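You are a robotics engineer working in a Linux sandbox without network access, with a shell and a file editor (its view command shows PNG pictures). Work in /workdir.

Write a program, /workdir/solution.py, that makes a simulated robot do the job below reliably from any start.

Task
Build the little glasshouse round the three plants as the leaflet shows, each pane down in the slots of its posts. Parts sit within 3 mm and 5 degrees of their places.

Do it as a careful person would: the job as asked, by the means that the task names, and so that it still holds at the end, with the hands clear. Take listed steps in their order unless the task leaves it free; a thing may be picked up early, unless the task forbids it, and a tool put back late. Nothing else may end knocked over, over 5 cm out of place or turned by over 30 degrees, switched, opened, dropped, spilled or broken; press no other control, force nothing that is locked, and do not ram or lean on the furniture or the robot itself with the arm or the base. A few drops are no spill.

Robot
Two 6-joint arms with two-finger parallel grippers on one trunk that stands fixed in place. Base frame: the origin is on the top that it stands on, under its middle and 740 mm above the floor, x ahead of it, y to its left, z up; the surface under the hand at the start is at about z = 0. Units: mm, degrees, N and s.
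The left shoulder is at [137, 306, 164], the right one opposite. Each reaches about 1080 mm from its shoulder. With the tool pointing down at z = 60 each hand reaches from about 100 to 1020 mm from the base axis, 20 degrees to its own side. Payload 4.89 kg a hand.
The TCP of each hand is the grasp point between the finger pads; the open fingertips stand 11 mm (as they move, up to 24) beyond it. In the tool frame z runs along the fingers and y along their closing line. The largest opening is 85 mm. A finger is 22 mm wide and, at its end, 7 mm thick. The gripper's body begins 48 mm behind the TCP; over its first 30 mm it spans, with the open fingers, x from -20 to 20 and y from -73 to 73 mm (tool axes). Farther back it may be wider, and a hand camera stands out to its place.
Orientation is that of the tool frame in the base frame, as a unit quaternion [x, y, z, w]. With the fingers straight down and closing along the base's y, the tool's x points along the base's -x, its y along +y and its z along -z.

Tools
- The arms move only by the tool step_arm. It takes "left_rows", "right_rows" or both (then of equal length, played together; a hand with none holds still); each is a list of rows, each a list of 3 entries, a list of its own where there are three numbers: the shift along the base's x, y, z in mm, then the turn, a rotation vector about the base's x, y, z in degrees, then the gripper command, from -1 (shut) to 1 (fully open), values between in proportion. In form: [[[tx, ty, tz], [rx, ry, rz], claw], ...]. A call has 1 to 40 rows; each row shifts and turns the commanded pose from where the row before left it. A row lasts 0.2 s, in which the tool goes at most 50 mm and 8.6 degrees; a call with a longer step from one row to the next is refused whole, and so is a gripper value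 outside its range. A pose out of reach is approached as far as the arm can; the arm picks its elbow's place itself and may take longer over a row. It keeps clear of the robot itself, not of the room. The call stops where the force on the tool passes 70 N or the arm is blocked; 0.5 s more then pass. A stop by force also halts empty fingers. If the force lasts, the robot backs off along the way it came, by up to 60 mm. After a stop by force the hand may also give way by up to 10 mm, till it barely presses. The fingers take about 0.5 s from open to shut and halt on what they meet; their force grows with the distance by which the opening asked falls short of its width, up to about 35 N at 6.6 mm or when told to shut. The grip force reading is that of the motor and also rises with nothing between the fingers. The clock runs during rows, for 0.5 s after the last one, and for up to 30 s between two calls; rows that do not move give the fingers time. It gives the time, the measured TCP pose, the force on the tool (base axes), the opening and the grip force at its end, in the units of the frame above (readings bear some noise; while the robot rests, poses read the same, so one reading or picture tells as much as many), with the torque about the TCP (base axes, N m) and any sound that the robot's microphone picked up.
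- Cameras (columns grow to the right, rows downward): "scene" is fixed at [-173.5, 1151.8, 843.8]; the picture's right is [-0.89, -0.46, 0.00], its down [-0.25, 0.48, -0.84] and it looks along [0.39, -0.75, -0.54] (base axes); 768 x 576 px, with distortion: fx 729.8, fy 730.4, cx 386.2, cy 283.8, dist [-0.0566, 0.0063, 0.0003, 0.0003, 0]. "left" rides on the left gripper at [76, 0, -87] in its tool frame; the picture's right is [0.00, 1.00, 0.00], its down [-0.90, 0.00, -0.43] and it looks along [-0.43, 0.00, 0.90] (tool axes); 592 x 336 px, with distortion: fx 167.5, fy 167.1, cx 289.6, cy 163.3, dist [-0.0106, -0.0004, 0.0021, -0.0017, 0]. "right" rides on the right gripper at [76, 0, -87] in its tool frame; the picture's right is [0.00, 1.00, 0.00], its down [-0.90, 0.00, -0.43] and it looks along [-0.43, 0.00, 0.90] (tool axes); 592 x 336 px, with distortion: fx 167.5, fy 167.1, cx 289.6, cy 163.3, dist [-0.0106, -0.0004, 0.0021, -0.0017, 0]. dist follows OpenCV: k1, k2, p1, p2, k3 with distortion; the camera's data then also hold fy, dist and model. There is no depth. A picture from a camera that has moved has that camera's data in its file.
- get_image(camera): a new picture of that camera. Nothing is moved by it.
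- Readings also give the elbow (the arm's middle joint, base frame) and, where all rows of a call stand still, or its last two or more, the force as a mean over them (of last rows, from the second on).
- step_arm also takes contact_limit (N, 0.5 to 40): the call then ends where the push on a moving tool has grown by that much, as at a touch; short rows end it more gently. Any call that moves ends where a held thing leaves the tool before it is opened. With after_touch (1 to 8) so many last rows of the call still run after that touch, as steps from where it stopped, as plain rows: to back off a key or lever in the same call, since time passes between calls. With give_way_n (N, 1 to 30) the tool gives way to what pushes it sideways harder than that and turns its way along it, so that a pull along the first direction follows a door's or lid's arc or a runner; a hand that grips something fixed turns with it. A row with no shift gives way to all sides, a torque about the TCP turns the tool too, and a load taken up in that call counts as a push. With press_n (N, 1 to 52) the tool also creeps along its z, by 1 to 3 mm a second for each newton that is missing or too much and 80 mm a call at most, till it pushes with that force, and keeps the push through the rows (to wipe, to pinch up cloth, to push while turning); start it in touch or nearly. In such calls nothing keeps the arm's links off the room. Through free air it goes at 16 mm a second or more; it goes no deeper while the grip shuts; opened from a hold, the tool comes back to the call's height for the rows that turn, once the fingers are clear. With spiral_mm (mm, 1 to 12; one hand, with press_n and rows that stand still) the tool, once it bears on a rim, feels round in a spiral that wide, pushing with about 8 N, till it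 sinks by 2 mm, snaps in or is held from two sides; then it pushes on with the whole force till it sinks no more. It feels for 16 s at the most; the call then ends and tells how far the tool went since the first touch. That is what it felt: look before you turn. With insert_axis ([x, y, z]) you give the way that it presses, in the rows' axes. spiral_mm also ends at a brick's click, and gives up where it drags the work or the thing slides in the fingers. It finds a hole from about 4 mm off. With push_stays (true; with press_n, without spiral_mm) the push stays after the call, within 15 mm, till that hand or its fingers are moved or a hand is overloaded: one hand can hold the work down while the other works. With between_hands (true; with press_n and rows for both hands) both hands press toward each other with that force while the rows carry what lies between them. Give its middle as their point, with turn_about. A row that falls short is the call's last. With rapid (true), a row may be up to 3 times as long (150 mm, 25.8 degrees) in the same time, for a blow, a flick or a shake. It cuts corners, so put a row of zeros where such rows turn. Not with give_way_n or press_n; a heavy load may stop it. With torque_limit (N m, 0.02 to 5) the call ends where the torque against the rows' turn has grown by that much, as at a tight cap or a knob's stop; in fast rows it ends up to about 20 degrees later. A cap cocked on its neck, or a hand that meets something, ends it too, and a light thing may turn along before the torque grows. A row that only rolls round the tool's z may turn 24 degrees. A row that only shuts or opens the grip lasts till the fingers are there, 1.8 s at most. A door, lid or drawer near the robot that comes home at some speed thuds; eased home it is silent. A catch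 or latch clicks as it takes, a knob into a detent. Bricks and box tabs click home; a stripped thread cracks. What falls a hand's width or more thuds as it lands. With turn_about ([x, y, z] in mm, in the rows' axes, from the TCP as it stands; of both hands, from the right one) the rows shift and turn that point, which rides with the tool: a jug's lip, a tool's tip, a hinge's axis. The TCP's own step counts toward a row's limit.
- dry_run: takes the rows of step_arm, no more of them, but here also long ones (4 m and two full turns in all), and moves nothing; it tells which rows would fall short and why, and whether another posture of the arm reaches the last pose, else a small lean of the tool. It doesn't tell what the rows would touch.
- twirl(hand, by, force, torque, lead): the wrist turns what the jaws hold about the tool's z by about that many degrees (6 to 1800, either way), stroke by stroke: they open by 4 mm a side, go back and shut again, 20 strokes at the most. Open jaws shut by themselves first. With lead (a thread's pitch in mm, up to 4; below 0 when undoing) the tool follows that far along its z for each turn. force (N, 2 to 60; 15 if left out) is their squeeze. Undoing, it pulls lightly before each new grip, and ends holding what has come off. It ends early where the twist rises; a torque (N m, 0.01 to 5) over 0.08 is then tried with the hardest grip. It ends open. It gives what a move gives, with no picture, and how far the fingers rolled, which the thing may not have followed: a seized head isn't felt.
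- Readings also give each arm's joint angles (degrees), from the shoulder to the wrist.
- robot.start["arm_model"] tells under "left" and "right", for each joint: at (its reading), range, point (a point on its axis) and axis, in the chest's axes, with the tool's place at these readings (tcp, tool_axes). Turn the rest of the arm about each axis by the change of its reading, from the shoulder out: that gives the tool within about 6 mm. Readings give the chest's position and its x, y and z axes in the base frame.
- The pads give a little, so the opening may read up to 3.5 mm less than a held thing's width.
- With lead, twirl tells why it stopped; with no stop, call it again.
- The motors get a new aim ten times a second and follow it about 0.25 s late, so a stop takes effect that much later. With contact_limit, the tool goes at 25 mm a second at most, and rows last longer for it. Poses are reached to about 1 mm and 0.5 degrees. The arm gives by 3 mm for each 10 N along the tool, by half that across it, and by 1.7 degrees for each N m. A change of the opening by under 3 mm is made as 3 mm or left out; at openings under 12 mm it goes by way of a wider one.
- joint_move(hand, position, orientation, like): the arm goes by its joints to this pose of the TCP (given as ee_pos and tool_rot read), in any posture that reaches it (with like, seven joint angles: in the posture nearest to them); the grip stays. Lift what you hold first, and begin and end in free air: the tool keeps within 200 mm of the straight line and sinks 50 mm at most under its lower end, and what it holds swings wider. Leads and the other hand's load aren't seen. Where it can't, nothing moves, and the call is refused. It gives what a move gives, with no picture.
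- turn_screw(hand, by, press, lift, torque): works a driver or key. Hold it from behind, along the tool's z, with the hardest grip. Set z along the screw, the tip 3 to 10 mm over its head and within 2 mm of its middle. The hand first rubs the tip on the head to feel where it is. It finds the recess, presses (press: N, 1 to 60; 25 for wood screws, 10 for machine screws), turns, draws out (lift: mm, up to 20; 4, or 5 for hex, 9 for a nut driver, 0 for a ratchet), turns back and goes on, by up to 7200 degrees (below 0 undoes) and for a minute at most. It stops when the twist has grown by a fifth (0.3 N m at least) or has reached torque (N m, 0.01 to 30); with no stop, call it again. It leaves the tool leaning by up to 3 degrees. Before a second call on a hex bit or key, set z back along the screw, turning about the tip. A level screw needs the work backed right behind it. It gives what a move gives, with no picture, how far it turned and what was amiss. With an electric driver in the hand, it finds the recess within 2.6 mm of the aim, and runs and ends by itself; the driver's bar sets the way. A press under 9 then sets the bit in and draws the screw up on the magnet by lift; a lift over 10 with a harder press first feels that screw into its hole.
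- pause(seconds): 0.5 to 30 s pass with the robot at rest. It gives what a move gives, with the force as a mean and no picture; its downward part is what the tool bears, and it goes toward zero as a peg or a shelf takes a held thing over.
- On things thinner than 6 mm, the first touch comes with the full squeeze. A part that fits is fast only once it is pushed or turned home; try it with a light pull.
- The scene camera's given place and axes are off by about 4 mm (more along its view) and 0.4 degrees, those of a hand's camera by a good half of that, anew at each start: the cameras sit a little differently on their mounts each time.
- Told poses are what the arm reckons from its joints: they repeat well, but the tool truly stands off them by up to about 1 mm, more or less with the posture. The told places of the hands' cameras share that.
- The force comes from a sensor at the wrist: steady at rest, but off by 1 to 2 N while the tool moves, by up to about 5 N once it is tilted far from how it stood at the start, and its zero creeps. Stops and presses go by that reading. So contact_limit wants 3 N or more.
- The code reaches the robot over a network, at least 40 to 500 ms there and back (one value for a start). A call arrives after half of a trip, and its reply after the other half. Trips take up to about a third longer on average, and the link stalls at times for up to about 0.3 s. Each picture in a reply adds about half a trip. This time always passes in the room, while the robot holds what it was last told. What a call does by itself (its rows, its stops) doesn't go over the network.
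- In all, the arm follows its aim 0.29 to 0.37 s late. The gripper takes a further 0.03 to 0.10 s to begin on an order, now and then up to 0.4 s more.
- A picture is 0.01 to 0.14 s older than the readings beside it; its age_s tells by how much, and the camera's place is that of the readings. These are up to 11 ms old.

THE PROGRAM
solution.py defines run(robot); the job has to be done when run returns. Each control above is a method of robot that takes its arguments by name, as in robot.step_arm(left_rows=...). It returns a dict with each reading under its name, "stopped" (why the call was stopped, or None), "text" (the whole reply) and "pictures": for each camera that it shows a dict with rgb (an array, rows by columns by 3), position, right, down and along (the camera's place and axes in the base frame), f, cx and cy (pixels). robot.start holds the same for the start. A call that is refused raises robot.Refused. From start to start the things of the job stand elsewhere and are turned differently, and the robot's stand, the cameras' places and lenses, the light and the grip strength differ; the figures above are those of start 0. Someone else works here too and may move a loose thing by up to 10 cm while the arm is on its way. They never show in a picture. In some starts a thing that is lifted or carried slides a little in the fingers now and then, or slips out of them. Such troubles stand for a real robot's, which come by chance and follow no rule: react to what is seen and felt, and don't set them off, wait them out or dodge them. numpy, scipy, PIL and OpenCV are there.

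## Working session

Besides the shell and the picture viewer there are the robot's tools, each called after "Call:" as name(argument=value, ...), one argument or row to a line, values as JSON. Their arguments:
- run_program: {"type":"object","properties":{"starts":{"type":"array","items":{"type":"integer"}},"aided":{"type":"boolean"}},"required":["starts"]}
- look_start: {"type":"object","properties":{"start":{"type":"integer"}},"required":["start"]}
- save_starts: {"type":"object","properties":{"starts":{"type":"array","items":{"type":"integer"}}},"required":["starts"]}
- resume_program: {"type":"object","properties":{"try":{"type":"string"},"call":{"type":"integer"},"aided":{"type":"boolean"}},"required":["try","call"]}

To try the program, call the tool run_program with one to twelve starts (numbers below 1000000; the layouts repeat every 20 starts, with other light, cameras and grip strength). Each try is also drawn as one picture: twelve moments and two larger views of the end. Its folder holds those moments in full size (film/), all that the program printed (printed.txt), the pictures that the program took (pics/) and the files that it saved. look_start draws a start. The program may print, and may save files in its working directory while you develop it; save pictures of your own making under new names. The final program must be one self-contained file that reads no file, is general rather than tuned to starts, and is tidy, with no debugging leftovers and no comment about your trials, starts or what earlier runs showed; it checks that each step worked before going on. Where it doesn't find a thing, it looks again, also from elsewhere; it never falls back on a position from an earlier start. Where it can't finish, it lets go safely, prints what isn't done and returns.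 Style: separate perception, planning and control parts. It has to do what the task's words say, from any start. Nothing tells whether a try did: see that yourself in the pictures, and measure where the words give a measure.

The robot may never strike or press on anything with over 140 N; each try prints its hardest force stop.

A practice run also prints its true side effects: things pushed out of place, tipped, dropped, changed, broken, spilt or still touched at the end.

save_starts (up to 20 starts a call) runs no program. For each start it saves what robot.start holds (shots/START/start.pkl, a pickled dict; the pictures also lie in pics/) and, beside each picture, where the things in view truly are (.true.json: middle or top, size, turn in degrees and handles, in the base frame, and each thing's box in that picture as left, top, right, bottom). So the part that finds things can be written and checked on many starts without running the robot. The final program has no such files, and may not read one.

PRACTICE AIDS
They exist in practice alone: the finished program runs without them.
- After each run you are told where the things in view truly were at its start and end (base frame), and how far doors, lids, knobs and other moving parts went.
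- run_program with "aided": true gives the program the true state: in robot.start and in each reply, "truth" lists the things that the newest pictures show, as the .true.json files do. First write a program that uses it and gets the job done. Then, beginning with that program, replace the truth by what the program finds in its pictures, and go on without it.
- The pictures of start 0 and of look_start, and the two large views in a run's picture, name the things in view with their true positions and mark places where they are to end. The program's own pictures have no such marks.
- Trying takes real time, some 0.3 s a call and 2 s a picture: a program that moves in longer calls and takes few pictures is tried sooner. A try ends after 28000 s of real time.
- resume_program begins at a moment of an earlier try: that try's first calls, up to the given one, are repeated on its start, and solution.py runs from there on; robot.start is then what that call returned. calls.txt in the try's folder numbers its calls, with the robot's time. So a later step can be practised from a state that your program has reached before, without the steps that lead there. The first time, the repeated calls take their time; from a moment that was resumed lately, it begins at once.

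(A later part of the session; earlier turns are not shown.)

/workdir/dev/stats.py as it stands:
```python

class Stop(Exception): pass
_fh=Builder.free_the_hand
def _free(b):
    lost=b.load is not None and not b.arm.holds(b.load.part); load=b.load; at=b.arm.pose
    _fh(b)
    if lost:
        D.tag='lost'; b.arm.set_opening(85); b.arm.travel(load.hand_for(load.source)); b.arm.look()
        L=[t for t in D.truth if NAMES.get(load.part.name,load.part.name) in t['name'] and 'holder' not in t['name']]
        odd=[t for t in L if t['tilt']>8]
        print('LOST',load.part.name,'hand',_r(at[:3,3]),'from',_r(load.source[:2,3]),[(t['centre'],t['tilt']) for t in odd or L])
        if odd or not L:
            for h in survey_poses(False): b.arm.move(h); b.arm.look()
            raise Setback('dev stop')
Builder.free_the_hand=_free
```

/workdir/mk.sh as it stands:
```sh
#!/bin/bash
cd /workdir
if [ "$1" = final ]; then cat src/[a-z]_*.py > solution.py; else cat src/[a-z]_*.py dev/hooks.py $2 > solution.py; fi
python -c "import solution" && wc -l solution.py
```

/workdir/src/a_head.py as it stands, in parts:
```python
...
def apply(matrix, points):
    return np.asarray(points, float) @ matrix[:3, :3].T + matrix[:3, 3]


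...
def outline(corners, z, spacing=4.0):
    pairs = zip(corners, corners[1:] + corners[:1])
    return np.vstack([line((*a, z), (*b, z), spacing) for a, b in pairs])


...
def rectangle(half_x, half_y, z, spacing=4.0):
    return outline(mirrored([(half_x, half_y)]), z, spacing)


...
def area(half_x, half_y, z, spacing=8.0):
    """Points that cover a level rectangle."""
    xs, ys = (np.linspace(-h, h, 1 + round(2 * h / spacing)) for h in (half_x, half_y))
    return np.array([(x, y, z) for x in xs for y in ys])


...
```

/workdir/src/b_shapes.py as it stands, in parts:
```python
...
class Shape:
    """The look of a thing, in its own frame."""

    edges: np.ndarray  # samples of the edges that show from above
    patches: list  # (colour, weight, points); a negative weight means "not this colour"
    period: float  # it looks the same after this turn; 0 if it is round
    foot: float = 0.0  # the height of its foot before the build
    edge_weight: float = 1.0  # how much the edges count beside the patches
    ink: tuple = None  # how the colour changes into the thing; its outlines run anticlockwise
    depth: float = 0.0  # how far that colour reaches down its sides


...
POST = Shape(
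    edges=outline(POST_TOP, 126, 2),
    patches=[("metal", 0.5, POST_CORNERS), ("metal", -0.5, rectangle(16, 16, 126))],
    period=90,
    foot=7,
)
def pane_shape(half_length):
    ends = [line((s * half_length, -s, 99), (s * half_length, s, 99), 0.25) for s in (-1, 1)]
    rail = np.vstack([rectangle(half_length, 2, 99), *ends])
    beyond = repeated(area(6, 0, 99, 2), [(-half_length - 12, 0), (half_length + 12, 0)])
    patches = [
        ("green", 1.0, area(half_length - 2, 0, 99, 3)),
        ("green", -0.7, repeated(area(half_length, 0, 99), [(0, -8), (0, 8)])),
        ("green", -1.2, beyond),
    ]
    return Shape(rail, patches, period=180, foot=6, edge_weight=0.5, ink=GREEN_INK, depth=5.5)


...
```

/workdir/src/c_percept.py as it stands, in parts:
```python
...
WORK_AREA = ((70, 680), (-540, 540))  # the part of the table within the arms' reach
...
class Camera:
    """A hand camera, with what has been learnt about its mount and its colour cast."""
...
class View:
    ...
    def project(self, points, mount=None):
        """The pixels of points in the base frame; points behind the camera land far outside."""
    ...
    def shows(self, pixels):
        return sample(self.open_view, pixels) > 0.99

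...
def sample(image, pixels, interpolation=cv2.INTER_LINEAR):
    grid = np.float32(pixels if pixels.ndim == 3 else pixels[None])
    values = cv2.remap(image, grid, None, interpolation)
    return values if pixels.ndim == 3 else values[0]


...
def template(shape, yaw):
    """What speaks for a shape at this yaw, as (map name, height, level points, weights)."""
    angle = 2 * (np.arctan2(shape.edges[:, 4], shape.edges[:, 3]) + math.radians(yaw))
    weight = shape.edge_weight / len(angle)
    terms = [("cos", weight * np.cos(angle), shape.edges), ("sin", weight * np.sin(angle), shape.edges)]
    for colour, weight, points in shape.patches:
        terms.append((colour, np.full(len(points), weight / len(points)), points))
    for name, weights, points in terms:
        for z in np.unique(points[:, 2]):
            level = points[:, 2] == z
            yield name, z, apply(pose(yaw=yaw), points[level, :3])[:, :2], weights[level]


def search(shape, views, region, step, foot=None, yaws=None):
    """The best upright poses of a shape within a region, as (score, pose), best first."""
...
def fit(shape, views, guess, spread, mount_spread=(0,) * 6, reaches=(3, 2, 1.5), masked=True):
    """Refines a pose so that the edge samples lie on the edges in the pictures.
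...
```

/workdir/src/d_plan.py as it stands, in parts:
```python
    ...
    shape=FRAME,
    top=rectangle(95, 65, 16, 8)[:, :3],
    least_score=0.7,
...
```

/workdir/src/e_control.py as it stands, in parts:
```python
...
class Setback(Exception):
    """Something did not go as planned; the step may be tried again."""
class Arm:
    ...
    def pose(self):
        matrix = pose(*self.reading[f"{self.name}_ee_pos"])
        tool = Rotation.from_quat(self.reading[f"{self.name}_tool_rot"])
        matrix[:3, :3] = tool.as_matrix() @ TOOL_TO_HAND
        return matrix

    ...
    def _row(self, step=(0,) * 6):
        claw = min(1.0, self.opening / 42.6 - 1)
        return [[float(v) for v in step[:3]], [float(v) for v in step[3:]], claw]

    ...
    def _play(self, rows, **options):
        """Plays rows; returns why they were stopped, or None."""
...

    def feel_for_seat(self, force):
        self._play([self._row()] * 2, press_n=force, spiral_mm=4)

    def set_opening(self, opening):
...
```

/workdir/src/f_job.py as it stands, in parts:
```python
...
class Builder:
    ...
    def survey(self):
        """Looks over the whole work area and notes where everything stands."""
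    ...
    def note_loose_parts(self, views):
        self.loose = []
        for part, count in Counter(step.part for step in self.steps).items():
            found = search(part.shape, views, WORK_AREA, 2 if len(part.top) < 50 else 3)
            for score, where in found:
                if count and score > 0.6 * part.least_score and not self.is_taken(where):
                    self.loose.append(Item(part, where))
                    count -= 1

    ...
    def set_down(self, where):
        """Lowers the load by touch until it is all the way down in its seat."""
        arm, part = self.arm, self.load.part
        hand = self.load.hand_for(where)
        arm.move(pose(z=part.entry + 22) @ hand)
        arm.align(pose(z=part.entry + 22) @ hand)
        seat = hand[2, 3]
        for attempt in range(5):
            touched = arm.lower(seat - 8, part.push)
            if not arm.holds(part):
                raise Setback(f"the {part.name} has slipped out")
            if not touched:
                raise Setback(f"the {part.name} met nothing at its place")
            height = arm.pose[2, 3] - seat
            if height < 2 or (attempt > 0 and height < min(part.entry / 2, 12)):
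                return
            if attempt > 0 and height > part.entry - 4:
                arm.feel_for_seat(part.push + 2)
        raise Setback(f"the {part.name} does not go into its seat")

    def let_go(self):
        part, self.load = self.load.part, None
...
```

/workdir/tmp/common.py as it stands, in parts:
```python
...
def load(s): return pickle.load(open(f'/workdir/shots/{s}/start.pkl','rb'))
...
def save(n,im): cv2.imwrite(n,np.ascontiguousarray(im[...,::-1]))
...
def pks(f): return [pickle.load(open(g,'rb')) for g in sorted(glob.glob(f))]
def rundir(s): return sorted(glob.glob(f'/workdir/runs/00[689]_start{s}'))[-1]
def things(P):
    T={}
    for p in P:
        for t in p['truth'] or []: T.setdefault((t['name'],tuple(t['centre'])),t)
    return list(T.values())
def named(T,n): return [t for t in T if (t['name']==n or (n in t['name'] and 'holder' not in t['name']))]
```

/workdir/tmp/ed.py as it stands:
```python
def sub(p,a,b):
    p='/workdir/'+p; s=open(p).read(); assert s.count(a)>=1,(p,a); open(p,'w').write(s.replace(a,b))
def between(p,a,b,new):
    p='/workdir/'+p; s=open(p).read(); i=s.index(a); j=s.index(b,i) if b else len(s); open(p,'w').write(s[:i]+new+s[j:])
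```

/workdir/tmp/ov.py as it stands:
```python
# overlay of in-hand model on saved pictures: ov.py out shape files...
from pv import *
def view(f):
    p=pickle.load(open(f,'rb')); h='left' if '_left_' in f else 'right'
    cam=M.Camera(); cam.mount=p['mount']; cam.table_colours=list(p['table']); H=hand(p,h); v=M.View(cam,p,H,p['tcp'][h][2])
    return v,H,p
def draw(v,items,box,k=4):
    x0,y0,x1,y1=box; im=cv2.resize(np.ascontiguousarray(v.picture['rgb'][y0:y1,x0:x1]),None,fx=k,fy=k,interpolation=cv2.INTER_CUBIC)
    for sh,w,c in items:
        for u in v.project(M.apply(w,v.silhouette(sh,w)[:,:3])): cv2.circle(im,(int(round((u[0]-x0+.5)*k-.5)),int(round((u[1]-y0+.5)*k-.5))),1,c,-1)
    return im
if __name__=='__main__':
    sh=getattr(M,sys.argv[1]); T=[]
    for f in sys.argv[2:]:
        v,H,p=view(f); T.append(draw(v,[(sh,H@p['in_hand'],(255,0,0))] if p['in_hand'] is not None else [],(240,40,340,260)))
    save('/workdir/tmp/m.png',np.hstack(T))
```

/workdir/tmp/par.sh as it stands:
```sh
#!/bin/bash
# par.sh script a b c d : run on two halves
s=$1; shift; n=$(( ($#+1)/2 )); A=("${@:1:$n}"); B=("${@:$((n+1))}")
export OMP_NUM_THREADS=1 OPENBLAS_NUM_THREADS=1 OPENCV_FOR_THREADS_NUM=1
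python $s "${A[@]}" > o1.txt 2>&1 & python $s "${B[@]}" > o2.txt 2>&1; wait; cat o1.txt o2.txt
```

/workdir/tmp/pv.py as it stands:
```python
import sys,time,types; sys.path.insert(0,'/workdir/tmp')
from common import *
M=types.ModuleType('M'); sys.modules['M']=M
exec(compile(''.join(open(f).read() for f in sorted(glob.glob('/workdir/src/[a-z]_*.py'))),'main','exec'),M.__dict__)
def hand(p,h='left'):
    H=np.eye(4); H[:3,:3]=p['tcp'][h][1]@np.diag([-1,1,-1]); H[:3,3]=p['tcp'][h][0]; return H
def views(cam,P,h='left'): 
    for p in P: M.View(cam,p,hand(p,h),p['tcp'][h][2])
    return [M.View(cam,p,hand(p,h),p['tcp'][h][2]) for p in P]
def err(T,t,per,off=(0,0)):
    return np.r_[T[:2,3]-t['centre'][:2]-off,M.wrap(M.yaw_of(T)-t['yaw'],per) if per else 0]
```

```bash
cd /workdir && cat > tmp/lg.sh <<'E'
#!/bin/bash
# compact log view
sed -E "s/stopped in row [0-9]+ \((left|right) hand\): the force on the tool changed.*/TOUCH/; s/stopped in row [0-9]+ \((left|right) hand\): //; s/\[\('stopped.*//; s/'contact_limit': //; s/ M \[[^]]*\]//; s/-0\.0/0/g; s/0\.0([],])/0\1/g; s/, / /g" /workdir/runs/$1/log.txt | cut -c1-${2:-150}
E
chmod +x tmp/lg.sh; tmp/lg.sh 012_start20 | sed -n '/STEP 3/,$p' | grep -v "^  plinth done" | head -120
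```

```text
STEP 3 corner post left t 216.3
  sight moved 1.9 err [-0.2 1.0 0.7]
  sight moved 0.5 err [-0.2 1.0 0.3]
    call l t 233.7 {6} [498.8 352.3 107.8] F [0.4 0.5 1.5] gap 39.5  
  fit grip agree 0.83 [0.2 0.4 0 0 0 0.1]
  fit held agree 0.65 [0 0.1 0.2 0 0 -0.1]
  plinth held True [-0.2 -0.2 0] err [-0.1 0.5 0]
  AIM corner post err [-1.5 0.4 -0.2] 0.3 tilt 0 in_hand [0.2 0.5 -100.8 0 0 0]
    call l t 255.4 {10} [129.8 157.6 122.3] F [0.2 0.8 1.4] gap 20.0 TOUCH
    call l t 257.0 {10} [129.8 157.6 121.9] F [0.8 0.3 -0.1] gap 20.0 TOUCH
    call l t 275.7 {'press_n': 12 'spiral_mm': 4} [128.8 160.4 106.6] F [-0.5 -6.8 7.9] gap 20.0  [('the left tool went since the first touch' [-0.7 2
    call l t 277.3 {10} [129.1 160.9 106.3] F [1.8 -4.7 0.9] gap 20.0 TOUCH
  fit done agree 1.00 [0.2 0.6 1.4 0 0 -0.1]
  DONE corner post true [-0.3 -0.1 0] 0 tilt 0
STEP 4 corner post left t 286.1
  sight moved 2.9 err [0.3 1.2 -2.1]
  sight moved 3.5 err [0.8 0.7 0.6]
    call l t 303.1 {6} [499.2 302.3 107.9] F [0.3 0.3 1.5] gap 40.3  
  fit grip agree 0.60 [1.1 0.4 0 0 0 0.1]
  fit held agree 0.73 [0 -0.1 -0.1 0 0 -0.1]
  plinth held True [-0.2 0.1 0.1] err [-0.1 0.9 0]
  AIM corner post err [-0.4 0.7 0] 0.3 tilt 0 in_hand [1.1 0.4 -101.1 0 0 0]
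    call l t 330.0 {10} [195.3 1.0 107.6] F [-0.2 0.5 1.8] gap 20.0 TOUCH
  fit done agree 0.65 [-0.1 0 1.7 0 0 1.1]
  DONE corner post true [0 -0.6 0] 0.0 tilt 0
STEP 5 corner post left t 337.9
  sight moved 2.3 err [-0.1 1.2 0.5]
  sight moved 0.3 err [0.1 1.2 0.4]
    call l t 356.1 {6} [498.4 452.1 108.0] F [0.4 0.6 1.0] gap 40.0  
  fit grip agree 0.67 [0.7 0.2 0 0 0 -1.1]
  fit held agree 0.75 [0 0.2 0.3 0 0 0.2]
  plinth held True [-0.3 0.1 0.1] err [0 1.0 0.1]
  AIM corner post err [0 0.7 -0.2] 0.9 tilt 0 in_hand [0.7 0.5 -100.7 0 0 -0.9]
    call l t 379.1 {10} [297.1 44.8 106.9] F [0 0.3 2.5] gap 20.0 TOUCH
  fit done agree 0.48 [-0.1 -0.3 0 0 0 0.4]
  DONE corner post true [-1.0 -0.5 0] 0 tilt 0
STEP 6 corner post left t 386.6
  sight moved 2.0 err [-0.3 2.1 0.9]
  sight moved 3.4 err [0.4 0.8 -1.0]
    call l t 404.1 {6} [498.8 402.3 107.5] F [0.5 0.7 1.6] gap 40.0  
  fit grip agree 0.52 [1.1 0.6 0 0 0 0]
  fit held agree 0.63 [0 -0.1 1.2 0 0 0.1]
  plinth held True [0.3 0.2 0] err [0.1 0.8 0]
  AIM corner post err [-1.1 0 -1.1] 1.0 tilt 0 in_hand [1.1 0.5 -99.8 0 0 0.1]
    call l t 431.0 {10} [229.8 200.8 106.5] F [0.4 0.6 1.9] gap 20.0 TOUCH
  fit done agree 0.90 [0.1 -0.2 1.5 0 0 0.4]
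  DONE corner post true [-0.4 -0.3 0] 0.0 tilt 0
STEP 7 long pane left t 438.7
  sight moved 1.5 err [1.6 1.0 -0.3]
  sight moved 0.9 err [1.2 0.5 -0.2]
    call l t 457.6 {6} [424.1 369.9 96.3] F [0.2 0.9 1.6] gap 13.5  
  fit grip agree 0.75 [-0.6 0 0 0 0 -0.2]
  fit held agree 0.69 [0 0.3 0 0 0 0]
  plinth held True [0.4 0 -0.1] err [0 0.2 -0.1]
  AIM long pane err [-0.3 -0.3 0] 0.2 tilt 0 in_hand [-0.6 0.4 -90 0 0 -0.1]
    call l t 490.3 {6} [162.2 78.5 164.7] F [-0.5 0.3 0.5] gap 3.9  
    call l t 496.8 {6} [162.1 78.8 113.6] F [0.1 0.7 2.5] gap 3.9 TOUCH
  fit done agree 0.59 [-0.2 -0.5 1.5 0 0 -0.2]
  DONE long pane true [-1.0 -1.1 0] 0.0 tilt 0
STEP 8 long pane left t 504.2
  sight moved 1.7 err [1.9 0.4 -0.8]
  sight moved 0.7 err [1.7 0.2 -0.3]
    call l t 521.9 {6} [387.0 371.6 96.5] F [0.4 0 1.6] gap 13.5  
  fit grip agree 0.67 [-0.4 0.1 0 0 0 -0.4]
  fit held agree 0.69 [0 0.4 0 0 0 0.1]
  plinth held True [-0.3 0.1 -0.1] err [0.2 0.7 -0.1]
  AIM long pane err [-0.9 0.4 -0.7] 0.5 tilt 1 in_hand [-0.4 0.5 -90 0 0 -0.2]
    call l t 554.0 {6} [264.3 122.1 164.8] F [-0.1 0.5 0.8] gap 3.9  
    call l t 560.4 {6} [263.9 122.1 114.4] F [-0.2 0.7 3.0] gap 3.9 TOUCH
  fit done agree 0.62 [-0.3 0.1 1.2 0 0 -0.2]
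  DONE long pane true [0.2 -0.8 0] 0.0 tilt 0
STEP 9 short pane left t 568.1
  sight moved 7.7 err [4.0 0.7 -0.4]
  sight moved 0.8 err [3.8 1.3 -0.3]
    call l t 589.5 {6} [352.7 373.7 95.2] F [0.3 1.0 1.5] gap 13.5  
  fit grip agree 0.75 [-0.8 0 0 0 0 -0.1]
  fit held agree 0.80 [0 0.6 0 0 0 -0.2]
  plinth held True [0.1 -0.3 -0.1] err [-0.1 0.5 -0.2]
  AIM short pane err [-1.2 0.3 -0.2] -0.2 tilt 0 in_hand [-0.8 0.5 -90 0 0 -0.4]
    call l t 619.6 {6} [181.3 179.7 165.6] F [0.8 -0.2 2.2] gap 3.9  
    call l t 626.1 {6} [181.3 179.8 114.0] F [-0.1 0.8 3.0] gap 3.9 TOUCH
  fit done agree 0.34 [0 0 -0.1 0 0 0.1]
  DONE short pane true [-0.8 0.1 0] 0.0 tilt 0
STEP 10 short pane left t 633.9
  sight moved 33.8 err [-0.7 -464.6 -61.5]
  SETBACK the short pane has been moved
STEP 10 short pane left t 639.5
  sight moved 8.8 err [-9.3 -465.6 -61.4]
  sight moved 7.0 err [-14.9 -463.4 -62.4]
  SETBACK the short pane has been moved
STEP 10 short pane left t 646.8
  sight moved 12.7 err [-13.2 -464.7 -73.0]
  sight moved 5.5 err [-13.4 -459.9 -72.3]
    call l t 665.0 {6} [165.3 -280.5 95.9] F [-0.2 0.2 1.9] gap 13.5  
  SETBACK the fingers did not close on the short pane
STEP 10 short pane left t 672.4
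  sight moved 4.7 err [-9.9 -462.1 -72.8]
  sight moved 19.8 err [-21.8 -447.3 -72.1]
  SETBACK the short pane has been moved
STEP 10 short pane left t 681.1
  sight moved 16.0 err [-12.5 -458.7 -73.3]
  sight moved 2.7 err [-12.3 -457.3 -72.0]
    call l t 698.9 {6} [165.9 -278.3 97.1] F [0.3 0.5 2.1] gap 14.0  
  SETBACK the fingers did not close on the short pane
STEP 10 short pane left t 706.2
  sight moved 10.0 err [-11.8 -462.4 -67.1]
  sight moved 165.5 err [59.1 -422.9 17.4]
  SETBACK the short pane has been moved
STEP 10 short pane left t 714.6
  sight moved 33.8 err [36.9 -398.8 18.4]
  SETBACK the short pane has been moved
STEP 10 short pane left t 722.6
  sight moved 10.3 err [29.7 -391.8 18.2]
  sight moved 9.7 err [34.1 -389.1 22.8]
  SETBACK the short pane has been moved
END t 729.6 cpu 25 pictures 74
```

```bash
cd /workdir/tmp && cat > t7.py <<'E'
from pv import *
C=pickle.load(open('/workdir/tmp/cal.pkl','rb'))
ims=[]
for s in range(20,40):
    P=pks(rundir(s)+'/*survey.pkl'); T=things(P); cam=M.Camera(); cam.mount=C[s,'left'][3:]; V=views(cam,P)
    t=[u for u in T if u['name']=='pane holder']
    if not t: continue
    t=t[0]; W=M.pose(*t['centre'][:2],0,t['yaw']); o=[]
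    for v in V:
        px=v.project(M.apply(W,M.area(70,60,22,5))); sh=v.shows(px)
        if sh.mean()>.8:
            r,g,b=np.log(M.sample(v.image,px)[sh]).T; o.append('(%.2f %.2f %.2f)'%(np.median(r+g+b)/3,np.median(r-b),np.median(g-(r+b)/2)))
    if s%2==0: print(s,t['size'],' '.join(o))
    xs=np.arange(-150,150,1.); G=M.apply(W,np.stack([*np.meshgrid(xs,xs),np.full((300,300),22)],-1))
    acc=0;n=0
    for v in V:
        px=v.project(G); sh=v.shows(px)[...,None]; acc=acc+M.sample(v.image,px)*sh; n=n+sh
    ims.append(np.clip(acc/np.maximum(n,1)*170,0,255).astype(np.uint8))
save('m.png',np.vstack([np.hstack(ims[:5]),np.hstack(ims[5:10])]))
E
python t7.py
```

```text
20 [180.0, 148.0, 22.0] (-0.28 0.07 -0.01) (-0.40 0.08 0.00) (-0.10 0.01 -0.02) (-0.17 0.06 -0.02) (-0.14 0.04 -0.03) (-0.24 0.02 -0.02)
22 [180.0, 148.0, 22.0] (-0.23 0.09 -0.00) (0.01 0.04 -0.01) (-0.07 0.12 0.03)
24 [180.0, 148.0, 22.0] (-0.32 0.13 -0.01) (-0.20 -0.02 0.00) (-0.28 0.07 0.02)
26 [180.0, 148.0, 22.0] (-0.38 0.18 0.01) (-0.20 0.00 0.00) (-0.30 0.04 0.01) (-0.23 0.11 -0.01)
28 [180.0, 148.0, 22.0] (-0.22 0.12 0.01) (-0.10 0.01 0.01) (-0.06 0.11 0.02)
30 [180.0, 148.0, 22.0] (-0.16 0.02 0.00) (-0.19 0.14 -0.00) (-0.02 0.17 -0.00) (-0.21 0.12 -0.00)
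32 [180.0, 148.0, 22.0] (-0.32 0.24 0.01) (-0.17 0.05 -0.02) (-0.05 0.13 0.01)
34 [180.0, 148.0, 22.0] (-0.30 0.13 -0.00) (-0.27 -0.01 0.00) (-0.16 -0.05 -0.00)
36 [180.0, 148.0, 22.0] (-0.48 0.25 0.01) (-0.23 0.05 -0.03) (-0.15 0.07 -0.02)
38 [180.0, 148.0, 22.0] (-0.41 0.22 0.01) (-0.06 0.06 -0.01) (-0.12 0.13 0.01)
```

View /workdir/tmp/m.png

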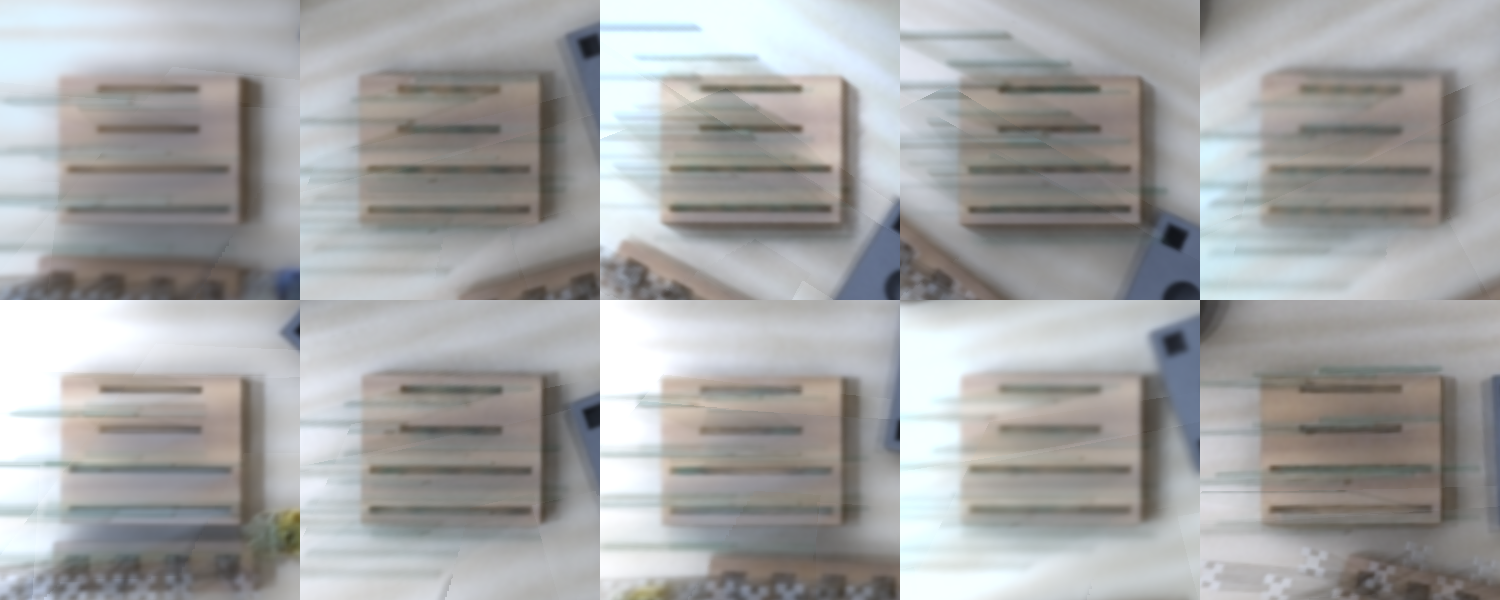

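```bash
cd /workdir/tmp && python - <<'E'
from ed import *
between('src/c_percept.py','''    angle = 2 * (np.arctan2(shape.edges''','''    for name, weights, points in terms:''','''    terms = []
    for look, weight, points in [("edge", shape.edge_weight, shape.edges), *shape.patches]:
        weights = np.full(len(points), weight / len(points))
        if look == "edge":
            angle = 2 * (np.arctan2(points[:, 4], points[:, 3]) + math.radians(yaw))
            terms += [("cos", weights * np.cos(angle), points), ("sin", weights * np.sin(angle), points)]
        else:
            terms.append((look, weights, points))
''')
sub('src/b_shapes.py','''    patches: list  # (colour, weight, points); a negative weight means "not this colour"''','''    patches: list  # (colour or "edge", weight, samples); a negative weight speaks against it''')
sub('src/b_shapes.py','''        ("green", -1.2, beyond),
''','''        ("green", -1.2, beyond),
        ("edge", 0.6, rectangle(half_length + 1, 3, 16)),  # its slot in the rack
''')
E
cat > t1.py <<'E'
from pv import *
for s in sys.argv[1:]:
    d=rundir(int(s)) if s.isdigit() else '../runs/'+s
    P=pks(d+'/*survey.pkl')[:6]; T=things(P); cam=M.Camera(); V=views(cam,P); out=[]; t0=time.time()
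    pl=named(T,'plinth')[0]; _,cam.mount,_=M.fit(M.PLINTH,views(cam,pks(d+'/*cal*.pkl')[:4]),M.pose(*pl['centre'][:2],0,pl['yaw']),(5,5,0,0,0,15),M.MOUNT_SPREAD,(4,3,2,1.5)); V=views(cam,P)
    longs=np.vstack([M.apply(M.pose(*t['centre'][:2],0,t['yaw']),M.area(79,2,0))[:,:2] for t in named(T,'long pane')])
    for n,sh,k in(('long pane',M.LONG_PANE,2),('short pane',M.SHORT_PANE,2)):
        R=M.search(sh,V,M.WORK_AREA,2); tt=named(T,n)
        if n=='short pane': R=[r for r in R if np.linalg.norm(longs-r[1][:2,3],axis=1).min()>12]
        good=[sc for sc,p in R if min(np.hypot(*err(p,t,0)[:2]) for t in tt)<8]
        bad=[(sc,p) for sc,p in R if min(np.hypot(*err(p,t,0)[:2]) for t in tt)>=8] or [(0,np.eye(4))]
        g=good[k-1] if len(good)>=k else 0
        out.append('%s %.2f/%.2f%s %s'%(n[:5],g,bad[0][0],'!' if g<bad[0][0] else ' ',bad[0][1][:2,3]))
    print(s,' '.join(out),flush=True)
E
./par.sh t1.py 012_start20 $(seq 20 39)
```

```text
012_start20 long  0.89/0.66  [ 278. -270.] short 0.70/0.63  [ 260. -288.]
20 long  0.89/0.64  [ 278. -272.] short 0.73/0.61  [ 260. -288.]
21 long  1.16/0.79  [ 198. -282.] short 1.08/0.71  [ 188. -310.]
22 long  1.15/0.76  [260. 330.] short 1.09/0.62  [ 140. -212.]
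23 long  1.10/0.85  [240. 280.] short 1.11/0.59  [ 218. -272.]
24 long  0.93/0.70  [ 230. -338.] short 0.78/0.66  [ 300. -286.]
25 long  1.36/0.83  [324. 344.] short 1.16/0.65  [ 154. -216.]
26 long  1.18/0.77  [306. 264.] short 0.96/0.70  [ 218. -274.]
27 long  1.11/0.76  [ 184. -264.] short 0.94/0.66  [ 154. -260.]
28 long  0.99/0.64  [ 120. -222.] short 0.80/0.71  [ 192. -258.]
29 long  1.14/0.82  [186. 228.] short 1.08/0.77  [ 192. -224.]
30 long  1.23/0.78  [288. 324.] short 1.02/0.63  [ 192. -250.]
31 long  1.01/0.65  [ 244. -304.] short 0.84/0.60  [ 270. -320.]
32 long  0.76/0.70  [ 156. -272.] short 0.77/0.65  [ 222. -230.]
33 long  1.04/0.67  [318. 238.] short 0.96/0.59  [ 262. -316.]
34 long  1.42/0.92  [272. 360.] short 1.18/0.63  [ 232. -238.]
35 long  1.06/0.76  [ 236. -268.] short 1.01/0.67  [ 212. -286.]
36 long  1.05/0.75  [ 244. -252.] short 0.87/0.71  [ 230. -276.]
37 long  1.20/0.79  [194. 174.] short 1.10/0.75  [ 240. -316.]
38 long  1.06/0.68  [216. 204.] short 0.85/0.68  [ 304. -404.]
39 long  1.09/0.71  [ 202. -338.] short 0.94/0.66  [ 284. -306.]
```

```bash
cd /workdir/tmp && python - <<'E'
from ed import *
sub('src/d_plan.py',"top=rectangle(95, 65, 16, 8)[:, :3],","top=area(99, 69, 16),")
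between('src/f_job.py','''        for part, count in Counter(''','''            for score, where in found:''','''        needed = Counter(step.part for step in self.steps)
        for part in sorted(needed, key=lambda part: -len(part.top)):
            count, found = needed[part], search(part.shape, views, WORK_AREA, 2.5)
''')
sub('src/f_job.py',"found = needed[part], search(part.shape, views, WORK_AREA, 2.5)","found = needed[part], search(part.shape, views, WORK_AREA, 2)")
between('src/f_job.py','''            if height < 2 or (attempt''','''        raise Setback(f"the {part.name} does not go''','''            if height < 2 or (attempt > 0 and height < min(part.entry / 2, 12)):
                return
            if attempt == 0 and height < part.entry - 1.5:
                arm.press(2 * part.push)
            else:
                arm.press(part.push + 2, spiral_mm=3)
''')
sub('src/e_control.py','''    def feel_for_seat(self, force):
        self._play([self._row()] * 2, press_n=force, spiral_mm=4)
''','''    def press(self, force, **options):
        self._play([self._row()] * 5, press_n=force, **options)
''')
E
cd ..; ./mk.sh dev dev/stats.py
```

```text
1245 solution.py
```

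Call:
run_program(
  starts=[20,22,23,24],
  aided=true,
)

```text
start 20: the program ran to its end; ended at 791 s after 439 calls; force stops 0; side effects: none; picture: runs/013_start20/film.png
truly, at the start (base frame, mm): slate plinth middle [213.0, 101.0, 12.0], turned -67.0 degrees; small maroon houseleek middle [422.0, 75.0, 31.0], turned -149.0 degrees; small spiky haworthia middle [516.0, 135.0, 33.0], turned -52.0 degrees; small red-tipped echeveria middle [492.0, 219.0, 29.0], turned -31.0 degrees; corner post middle [498.0, 451.0, 70.0], turned -90.0 degrees; corner post middle [499.0, 401.0, 70.0], turned -90.0 degrees; corner post middle [499.0, 351.0, 70.0], turned -90.0 degrees; corner post middle [499.0, 301.0, 70.0], turned -90.0 degrees; long pane middle [423.0, 369.0, 56.0], turned -93.0 degrees; long pane middle [383.0, 371.0, 56.0], turned -93.0 degrees; short pane middle [343.0, 373.0, 56.0], turned -93.0 degrees; short pane middle [303.0, 375.0, 56.0], turned -93.0 degrees; eaves frame middle [248.0, -245.0, 8.0], turned 46.0 degrees; gabled roof middle [496.0, -188.0, 39.0], turned -94.0 degrees; glasshouse leaflet middle [687.0, 1.0, 133.0], turned -90.0 degrees; corner post holder middle [499.0, 376.0, 11.0], turned -90.0 degrees
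truly, at the end (base frame, mm): slate plinth middle [213.0, 101.0, 12.0], turned -67.0 degrees; small maroon houseleek middle [191.0, 149.0, 37.0], turned 134.0 degrees; small spiky haworthia middle [212.0, 101.0, 39.0], turned -28.0 degrees; small red-tipped echeveria middle [233.0, 53.0, 35.0], turned 171.0 degrees; corner post middle [297.0, 45.0, 69.0], turned -157.0 degrees; corner post middle [230.0, 201.0, 69.0], turned -67.0 degrees; corner post middle [195.0, 1.0, 69.0], turned -157.0 degrees; corner post middle [129.0, 157.0, 69.0], turned -157.0 degrees; long pane middle [163.0, 80.0, 74.0], turned 113.0 degrees; long pane middle [263.0, 123.0, 74.0], turned 113.0 degrees; short pane middle [179.0, 179.0, 74.0], turned -157.0 degrees; short pane middle [246.0, 23.0, 74.0], turned -156.0 degrees; eaves frame middle [212.0, 102.0, 132.0], turned 113.0 degrees; gabled roof middle [213.0, 103.0, 172.0], turned -67.0 degrees; pane holder middle [375.0, 372.0, 11.0], turned -93.0 degrees
The glasshouse is built.

start 22: the program ran to its end; ended at 643 s after 348 calls; force stops 0; side effects: none; picture: runs/013_start22/film.png
truly, at the start (base frame, mm): slate plinth middle [347.0, 50.0, 12.0], turned -90.0 degrees; small maroon houseleek middle [197.0, 92.0, 31.0], turned 143.0 degrees; small spiky haworthia middle [470.0, -18.0, 33.0], turned 131.0 degrees; small red-tipped echeveria middle [530.0, 419.0, 29.0], turned -133.0 degrees; corner post middle [477.0, 342.0, 70.0], turned -95.0 degrees; corner post middle [473.0, 292.0, 70.0], turned -95.0 degrees; corner post middle [469.0, 242.0, 70.0], turned -95.0 degrees; corner post middle [465.0, 192.0, 70.0], turned -95.0 degrees; long pane middle [362.0, 275.0, 56.0], turned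 -122.0 degrees; long pane middle [328.0, 296.0, 56.0], turned -122.0 degrees; short pane middle [294.0, 317.0, 56.0], turned -122.0 degrees; short pane middle [260.0, 338.0, 56.0], turned -122.0 degrees; eaves frame middle [173.0, -186.0, 8.0], turned 147.0 degrees; gabled roof middle [476.0, -309.0, 39.0], turned -83.0 degrees; potted ball-shaped echeveria middle [717.0, 475.0, 42.0], turned -88.0 degrees; potted olive haworthia middle [732.0, 570.0, 41.0], turned -95.0 degrees
truly, at the end (base frame, mm): slate plinth middle [347.0, 50.0, 12.0], turned -90.0 degrees; small maroon houseleek middle [347.0, 103.0, 37.0], turned -116.0 degrees; small spiky haworthia middle [347.0, 50.0, 39.0], turned 41.0 degrees; small red-tipped echeveria middle [346.0, -1.0, 35.0], turned -102.0 degrees; corner post middle [543.0, 320.0, 23.0], turned 175.0 degrees; corner post middle [292.0, -35.0, 69.0], turned 180.0 degrees; corner post middle [402.0, -34.0, 69.0], turned 0.0 degrees; corner post middle [292.0, 135.0, 69.0], turned 0.0 degrees; long pane middle [362.0, 275.0, 56.0], turned -122.0 degrees; long pane middle [328.0, 296.0, 56.0], turned -122.0 degrees; short pane middle [294.0, 317.0, 56.0], turned -122.0 degrees; short pane middle [260.0, 338.0, 56.0], turned -122.0 degrees; eaves frame middle [173.0, -186.0, 8.0], turned 147.0 degrees; gabled roof middle [476.0, -309.0, 39.0], turned -83.0 degrees; glasshouse leaflet middle [664.0, 61.0, 133.0], turned -91.0 degrees; corner post holder middle [470.0, 267.0, 11.0], turned -95.0 degrees
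Setback: the corner post does not go into its seat.
Setback: the corner post is not where it was.
Setback: no corner post is in sight.
Setback: no corner post is in sight.
Setback: no corner post is in sight.
Setback: no corner post is in sight.
Setback: no corner post is in sight.
Setback: no corner post is in sight.
Stopped, because there were too many setbacks.
Not done: corner post, long pane, long pane, short pane, short pane, eaves frame, roof.

start 23: the program ran to its end; ended at 734 s after 484 calls; force stops 0; side effects: none; picture: runs/013_start23/film.png
truly, at the start (base frame, mm): slate plinth middle [351.0, 5.0, 12.0], turned -94.0 degrees; small maroon houseleek middle [507.0, 30.0, 31.0], turned -84.0 degrees; small spiky haworthia middle [620.0, 227.0, 33.0], turned -61.0 degrees; small red-tipped echeveria middle [527.0, -55.0, 29.0], turned -1.0 degrees; corner post middle [437.0, 377.0, 70.0], turned -80.0 degrees; corner post middle [445.0, 327.0, 70.0], turned -80.0 degrees; corner post middle [454.0, 278.0, 70.0], turned -80.0 degrees; corner post middle [462.0, 229.0, 70.0], turned -80.0 degrees; long pane middle [338.0, 216.0, 56.0], turned -118.0 degrees; long pane middle [303.0, 235.0, 56.0], turned -118.0 degrees; short pane middle [268.0, 254.0, 56.0], turned -118.0 degrees; short pane middle [232.0, 273.0, 56.0], turned -118.0 degrees; eaves frame middle [257.0, -241.0, 8.0], turned 170.0 degrees; gabled roof middle [496.0, -254.0, 39.0], turned -91.0 degrees; potted yellow-green haworthia middle [732.0, 330.0, 39.0], turned -81.0 degrees; potted ball-shaped echeveria middle [717.0, 425.0, 42.0], turned -88.0 degrees
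truly, at the end (base frame, mm): slate plinth middle [351.0, 5.0, 12.0], turned -94.0 degrees; small maroon houseleek middle [355.0, 57.0, 37.0], turned 93.0 degrees; small spiky haworthia middle [350.0, 4.0, 39.0], turned -92.0 degrees; small red-tipped echeveria middle [347.0, -46.0, 35.0], turned -110.0 degrees; corner post middle [290.0, -77.0, 69.0], turned 176.0 degrees; corner post middle [412.0, 86.0, 69.0], turned -93.0 degrees; corner post middle [400.0, -84.0, 69.0], turned -4.0 degrees; corner post middle [302.0, 93.0, 69.0], turned -3.0 degrees; long pane middle [297.0, 8.0, 74.0], turned 86.0 degrees; long pane middle [406.0, 1.0, 74.0], turned 86.0 degrees; short pane middle [356.0, 89.0, 74.0], turned 176.0 degrees; short pane middle [346.0, -81.0, 74.0], turned 176.0 degrees; eaves frame middle [351.0, 4.0, 132.0], turned 86.0 degrees; gabled roof middle [350.0, 4.0, 172.0], turned -94.0 degrees; glasshouse leaflet middle [686.0, -80.0, 133.0], turned -90.0 degrees; pane holder middle [295.0, 239.0, 11.0], turned -119.0 degrees
Setback: the yellow pot has been moved.
Setback: the left arm was stopped: stopped in row 10 (left hand): the held thing left the tool; the commanded pose is now the measured one.
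LOST blue pot hand [452.7, -53.9, 264.9] from [527.4, -55.4] [([463.0, -54.0, 29.0], 0)]
Setback: the blue pot has been moved.
The glasshouse is built.

start 24: the program ran to its end; ended at 963 s after 581 calls; force stops 0; side effects: none; picture: runs/013_start24/film.png
truly, at the start (base frame, mm): slate plinth middle [274.0, -60.0, 12.0], turned -124.0 degrees; small maroon houseleek middle [454.0, -130.0, 31.0], turned 105.0 degrees; small spiky haworthia middle [489.0, -6.0, 33.0], turned -77.0 degrees; small red-tipped echeveria middle [469.0, 95.0, 29.0], turned 71.0 degrees; corner post middle [505.0, 353.0, 70.0], turned -91.0 degrees; corner post middle [505.0, 303.0, 70.0], turned -91.0 degrees; corner post middle [504.0, 253.0, 70.0], turned -91.0 degrees; corner post middle [504.0, 203.0, 70.0], turned -91.0 degrees; long pane middle [349.0, 287.0, 56.0], turned -65.0 degrees; long pane middle [313.0, 270.0, 56.0], turned -65.0 degrees; short pane middle [276.0, 253.0, 56.0], turned -65.0 degrees; short pane middle [240.0, 236.0, 56.0], turned -65.0 degrees; eaves frame middle [260.0, -330.0, 8.0], turned 138.0 degrees; gabled roof middle [498.0, -292.0, 39.0], turned -86.0 degrees; potted ball-shaped echeveria middle [717.0, 425.0, 42.0], turned -88.0 degrees; glasshouse leaflet middle [683.0, -173.0, 133.0], turned -90.0 degrees
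truly, at the end (base frame, mm): slate plinth middle [274.0, -60.0, 12.0], turned -124.0 degrees; small maroon houseleek middle [304.0, -17.0, 37.0], turned 62.0 degrees; small spiky haworthia middle [275.0, -59.0, 39.0], turned -115.0 degrees; small red-tipped echeveria middle [246.0, -104.0, 35.0], turned -91.0 degrees; corner post middle [367.0, -20.0, 69.0], turned -124.0 degrees; corner post middle [181.0, -100.0, 69.0], turned 146.0 degrees; corner post middle [273.0, -161.0, 69.0], turned -34.0 degrees; corner post middle [276.0, 41.0, 69.0], turned -34.0 degrees; long pane middle [319.0, -91.0, 74.0], turned -124.0 degrees; long pane middle [229.0, -30.0, 74.0], turned -124.0 degrees; short pane middle [322.0, 10.0, 74.0], turned -34.0 degrees; short pane middle [227.0, -130.0, 74.0], turned -34.0 degrees; eaves frame middle [275.0, -60.0, 132.0], turned 56.0 degrees; gabled roof middle [275.0, -61.0, 172.0], turned -124.0 degrees; glasshouse leaflet middle [683.0, -173.0, 133.0], turned -90.0 degrees
Setback: the fingers did not close on the eaves frame.
Setback: the eaves frame has been moved.
Setback: the plinth does not show from above.
Setback: the roof is not where it was.
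Setback: the roof is not where it was.
Setback: the roof is not where it was.
Setback: the roof is not where it was.
Setback: the roof is not where it was.
Setback: the roof is not where it was.
Setback: the roof is not where it was.
Stopped, because there were too many setbacks.
Not done: roof.
```

```bash
cd /workdir && tmp/lg.sh 013_start22 | sed -n '/STEP 6/,$p' | head -36; echo ======; tmp/lg.sh 013_start24 | sed -n '/STEP 11/,$p' | head -44;  echo =====; tmp/lg.sh 013_start20 | sed -n '/STEP 11/,$p'
```

```text
STEP 6 corner post left t 346.4
  sight moved 0.4 err [-1.2 -0.1 -0.3]
  sight moved 1.1 err [-0.9 -0.3 -1.0]
    call l t 361.7 {6} [475.8 342.4 108.6] F [0.3 -0.1 0.2] gap 39.9  
  fit grip agree 0.77 [1.4 0.6 0 0 0 0]
  fit held agree 0.69 [0 -0.4 -0.2 0 0 0]
  plinth held True [0.1 0.4 -0.1] err [-0.9 -0.2 -0.1]
  AIM corner post err [-2.1 -0.5 0.6] -0.2 tilt 0 in_hand [1.4 0.3 -101.2 0 0 -0.1]
    call l t 383.7 {10} [399.6 135.0 124.1] F [0.7 -0.1 0.8] gap 19.9 TOUCH
    call l t 401.1 {'press_n': 12 'spiral_mm': 3} [402.3 135.5 123.3] F [-0.3 0.3 8.1] gap 19.9  [('the left tool went since the first touch' [2.3 0.5
    call l t 402.7 {10} [402.7 135.8 123.0] F [1.3 -0.2 0.9] gap 19.9 TOUCH
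    call l t 420.1 {'press_n': 12 'spiral_mm': 3} [404.0 136.0 122.4] F [-1.3 1.1 8.4] gap 19.9  [('the left tool went since the first touch' [1.7 0.4
    call l t 421.8 {10} [405.6 135.2 122.1] F [1.4 -0.4 1.1] gap 19.9 TOUCH
    call l t 439.2 {'press_n': 12 'spiral_mm': 3} [406.2 137.4 121.5] F [-1.3 -3.3 8.0] gap 19.9  [('the left tool went since the first touch' [0.8 1.
    call l t 440.8 {10} [406.2 137.2 121.3] F [0.6 -2.1 0.9] gap 19.9 TOUCH
    call l t 458.2 {'press_n': 12 'spiral_mm': 3} [413.3 136.8 118.5] F [1.9 0.3 3.9] gap 19.9  [('the left tool went since the first touch' [6.9 -0.1
    call l t 459.7 {10} [413.4 136.3 118.4] F [1.9 0.1 2.0] gap 19.9 TOUCH
    call l t 477.1 {'press_n': 12 'spiral_mm': 3} [414.4 137.3 117.7] F [0.9 -1.2 8.7] gap 19.9  [('the left tool went since the first touch' [1.0 1.0
  SETBACK the corner post does not go into its seat
  AIM corner post err [-6.3 -0.7 4.4] -0.1 tilt 15 in_hand [1.4 0.3 -101.2 0 0 -0.1]
    call l t 488.5 {10} [475.0 341.7 118.9] F [0.5 -0.1 1.2] gap 19.9 TOUCH
    call l t 490.3 {'press_n': 20} [476.0 341.4 118.4] F [1.7 -0.3 20.1] gap 19.9  
    call l t 493.0 {10} [477.9 341.6 107.9] F [0.5 -0.4 1.0] gap 19.9 TOUCH
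STEP 6 corner post left t 495.9
  SETBACK the corner post is not where it was
STEP 6 corner post left t 499.3
  survey [('roof' [474.0 -308.0]) ('eaves ' [172.0 -186.0]) ('long p' [364.0 272.0]) ('long p' [330 292.0]) ('short ' [296.0 316.0]) ('short ' [262.0 
  SETBACK no corner post is in sight
STEP 6 corner post left t 515.7
  survey [('roof' [474.0 -308.0]) ('eaves ' [172.0 -186.0]) ('long p' [364.0 272.0]) ('long p' [330 294.0]) ('short ' [262.0 336.0]) ('short ' [296.0 
  SETBACK no corner post is in sight
STEP 6 corner post left t 542.6
  survey [('roof' [474.0 -308.0]) ('eaves ' [172.0 -186.0]) ('long p' [364.0 272.0]) ('long p' [330 294.0]) ('short ' [296.0 316.0]) ('short ' [262.0 
  SETBACK no corner post is in sight
STEP 6 corner post left t 567.2
  survey [('roof' [474.0 -308.0]) ('eaves ' [172.0 -186.0]) ('long p' [364.0 272.0]) ('long p' [330 294.0]) ('short ' [262.0 336.0]) ('short ' [296.0 
======
STEP 11 eaves frame left t 614.8
  sight moved 1.4 err [-0.6 -0.6 -0.3]
  sight moved 0.8 err [0.1 -0.6 -0.1]
    call l t 629.4 {6} [223.4 -371.2 26.3] F [0.6 -0.5 -0.1] gap 36.3  
  SETBACK the fingers did not close on the eaves frame
STEP 11 eaves frame left t 631.8
  sight moved 51.5 err [-0.9 0 -0.3]
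  SETBACK the eaves frame has been moved
STEP 11 eaves frame left t 635.9
  sight moved 0.4 err [-0.6 0 -0.4]
  sight moved 0.9 err [-0.1 -0.7 -0.2]
    call l t 652.4 {6} [287.3 -341.4 27.3] F [0.5 -0.3 0.1] gap 36.3  
  fit grip agree 0.82 [0 -0.2 0 0 0 0.3]
  fit held agree 0.24 [-1.2 -0.9 -6.4 -1.9 -0.9 0.9]
  fit held agree 0.37 [0.5 -1.1 -6.4 -2.3 -0.9 0.1]
  AIM eaves frame err [-0.6 2.7 -16.9] 0.2 tilt 9 in_hand [0.4 -56.3 -32.9 -2.3 -0.9 0.4]
    call l t 677.8 {8.0} [319.8 -91.6 157.2] F [-0.1 0 0.4] gap 12.1 TOUCH
  plinth done False [0 0 0] err [0.4 -0.2 0.1]
  plinth done False [0 0 0] err [0.4 -0.2 0.1]
  plinth done False [0 0 0] err [0.4 -0.2 0.1]
  plinth done True [0.2 0.1 0] err [0.3 -0.5 0]
  fit done agree 0.84 [-0.9 0.4 -0.2 0 0 0]
  DONE eaves frame true [-0.6 0.8 0] 0.0 tilt 0
STEP 12 roof left t 699.1
  sight moved 2.7 err [-0.6 -1.4 -0.4]
  sight moved 0.3 err [-0.5 -1.1 -0.4]
    call l t 713.9 {6} [497.2 -293.7 83.9] F [0.7 -0.6 0] gap 40.3  
  fit grip agree 0.56 [0.2 -0.1 0 0 0 0.2]
  fit held agree 0.86 [-0.3 0.1 1.7 0.3 0.2 -0.2]
  fit held agree 0.80 [-0.9 -0.3 0.1 -0.1 0.3 0]
  AIM roof err [0.7 1.2 -2.5] 0.1 tilt 0 in_hand [-1.1 -0.2 -82.2 0.1 0.5 0]
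    call l t 732.7 {8.0} [274.9 -60.9 216.8] F [0.6 0.3 1.1] gap 13.9 TOUCH
  plinth done False [0 0 0] err [0.3 -0.5 0]
  plinth done False [0 0 0] err [0.3 -0.5 0]
  plinth done False [0 0 0] err [0.3 -0.5 0]
  plinth done False [0 0 0] err [0.3 -0.5 0]
  plinth done False [0 0 0] err [0.3 -0.5 0]
  plinth done False [0 0 0] err [0.3 -0.5 0]
  SETBACK the plinth does not show from above
STEP 12 roof left t 761.4
  survey [('roof' [284.0 -244.0])] leaflet [585.0 -180]
  SETBACK the roof is not where it was
STEP 12 roof left t 788.5
  survey [('roof' [288.0 -236.0])] leaflet [585.0 -180]
=====
STEP 11 eaves frame left t 682.2
  sight moved 1.5 err [0.5 -0.1 -0.1]
  sight moved 0.9 err [0 0.4 -0.2]
    call l t 701.4 {6} [208.7 -206.7 26.6] F [0.1 0.3 2.1] gap 36.4  
  fit grip agree 0.73 [0.2 -0.6 0 0 0 -0.3]
  fit held agree 0.89 [-0.1 0.8 -0.3 -0.2 0.6 0.3]
  fit held agree 0.76 [0 0.4 -0.1 0.2 0 0]
  AIM eaves frame err [-1.5 -0.2 -0.4] 0.2 tilt 0 in_hand [0.1 55.6 -26.8 -0.1 0.6 0]
    call l t 728.7 {8.0} [161.7 79.6 151.0] F [-0.1 1.6 3.4] gap 12.0 TOUCH
  plinth done False [0 0 0] err [-0.3 0.8 0.1]
  plinth done True [-0.9 0.8 0.1] err [0 1.9 0.2]
  fit done agree 0.94 [0.7 -0.9 -0.5 0 0 0.1]
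  DONE eaves frame true [-0.4 -0.9 0] 0.0 tilt 0
STEP 12 roof left t 739.6
  sight moved 0.8 err [0.5 -0.3 0.5]
  sight moved 0.2 err [0.7 -0.3 0.5]
    call l t 755.5 {6} [496.6 -188.1 84.4] F [-0.4 0.6 2.5] gap 40.3  
  fit grip agree 0.68 [0.4 0.5 0 0 0 0.1]
  fit held agree 0.79 [0.4 -0.2 0.9 0.2 0.2 0]
  fit held agree 0.79 [-0.4 0.2 -0.2 0.1 0.2 0]
  AIM roof err [-2.4 0.6 -2.0] -0.2 tilt 0 in_hand [0.4 0.5 -83.3 0.3 0.4 0.1]
    call l t 773.0 {8.0} [212.4 103.3 218.0] F [-0.4 1.0 1.4] gap 14.0 TOUCH
  plinth done False [0 0 0] err [0 1.9 0.2]
  plinth done False [0 0 0] err [0 1.9 0.2]
  plinth done False [0 0 0] err [0 1.9 0.2]
  plinth done True [1.0 -0.3 0.2] err [0.2 0.8 0.3]
  fit done agree 0.64 [-1.3 0 1.2 0 0 -0.3]
  DONE roof true [-1.8 0.8 0] 0.0 tilt 0
END t 790.2 cpu 38 pictures 81
```

```bash
cd /workdir/tmp && cat > t8.py <<'E'
from ov import *
def one(pat,i,sh,box,k):
    v,H,p=view(sorted(glob.glob('../runs/'+pat))[i]); return draw(v,[(sh,H@p['in_hand'],(255,0,0))],box,k)
A=[one('013_start24/*11held.pkl',0,M.FRAME,(150,0,450,280),2),one('013_start23/*12held.pkl',0,M.ROOF,(150,0,450,280),2)]
FOOT=M.Shape(np.vstack([M.POST.edges,M.outline(M.POST_TOP,0,2)]),[],90)
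B=[one(p,0,FOOT,(265,130,315,270),4) for p in('013_start22/*06grip.pkl','013_start22/*06held.pkl','013_start24/*04held.pkl')]
save('m.png',np.hstack(A+B))
E
python t8.py
```

```text
(no output)
```

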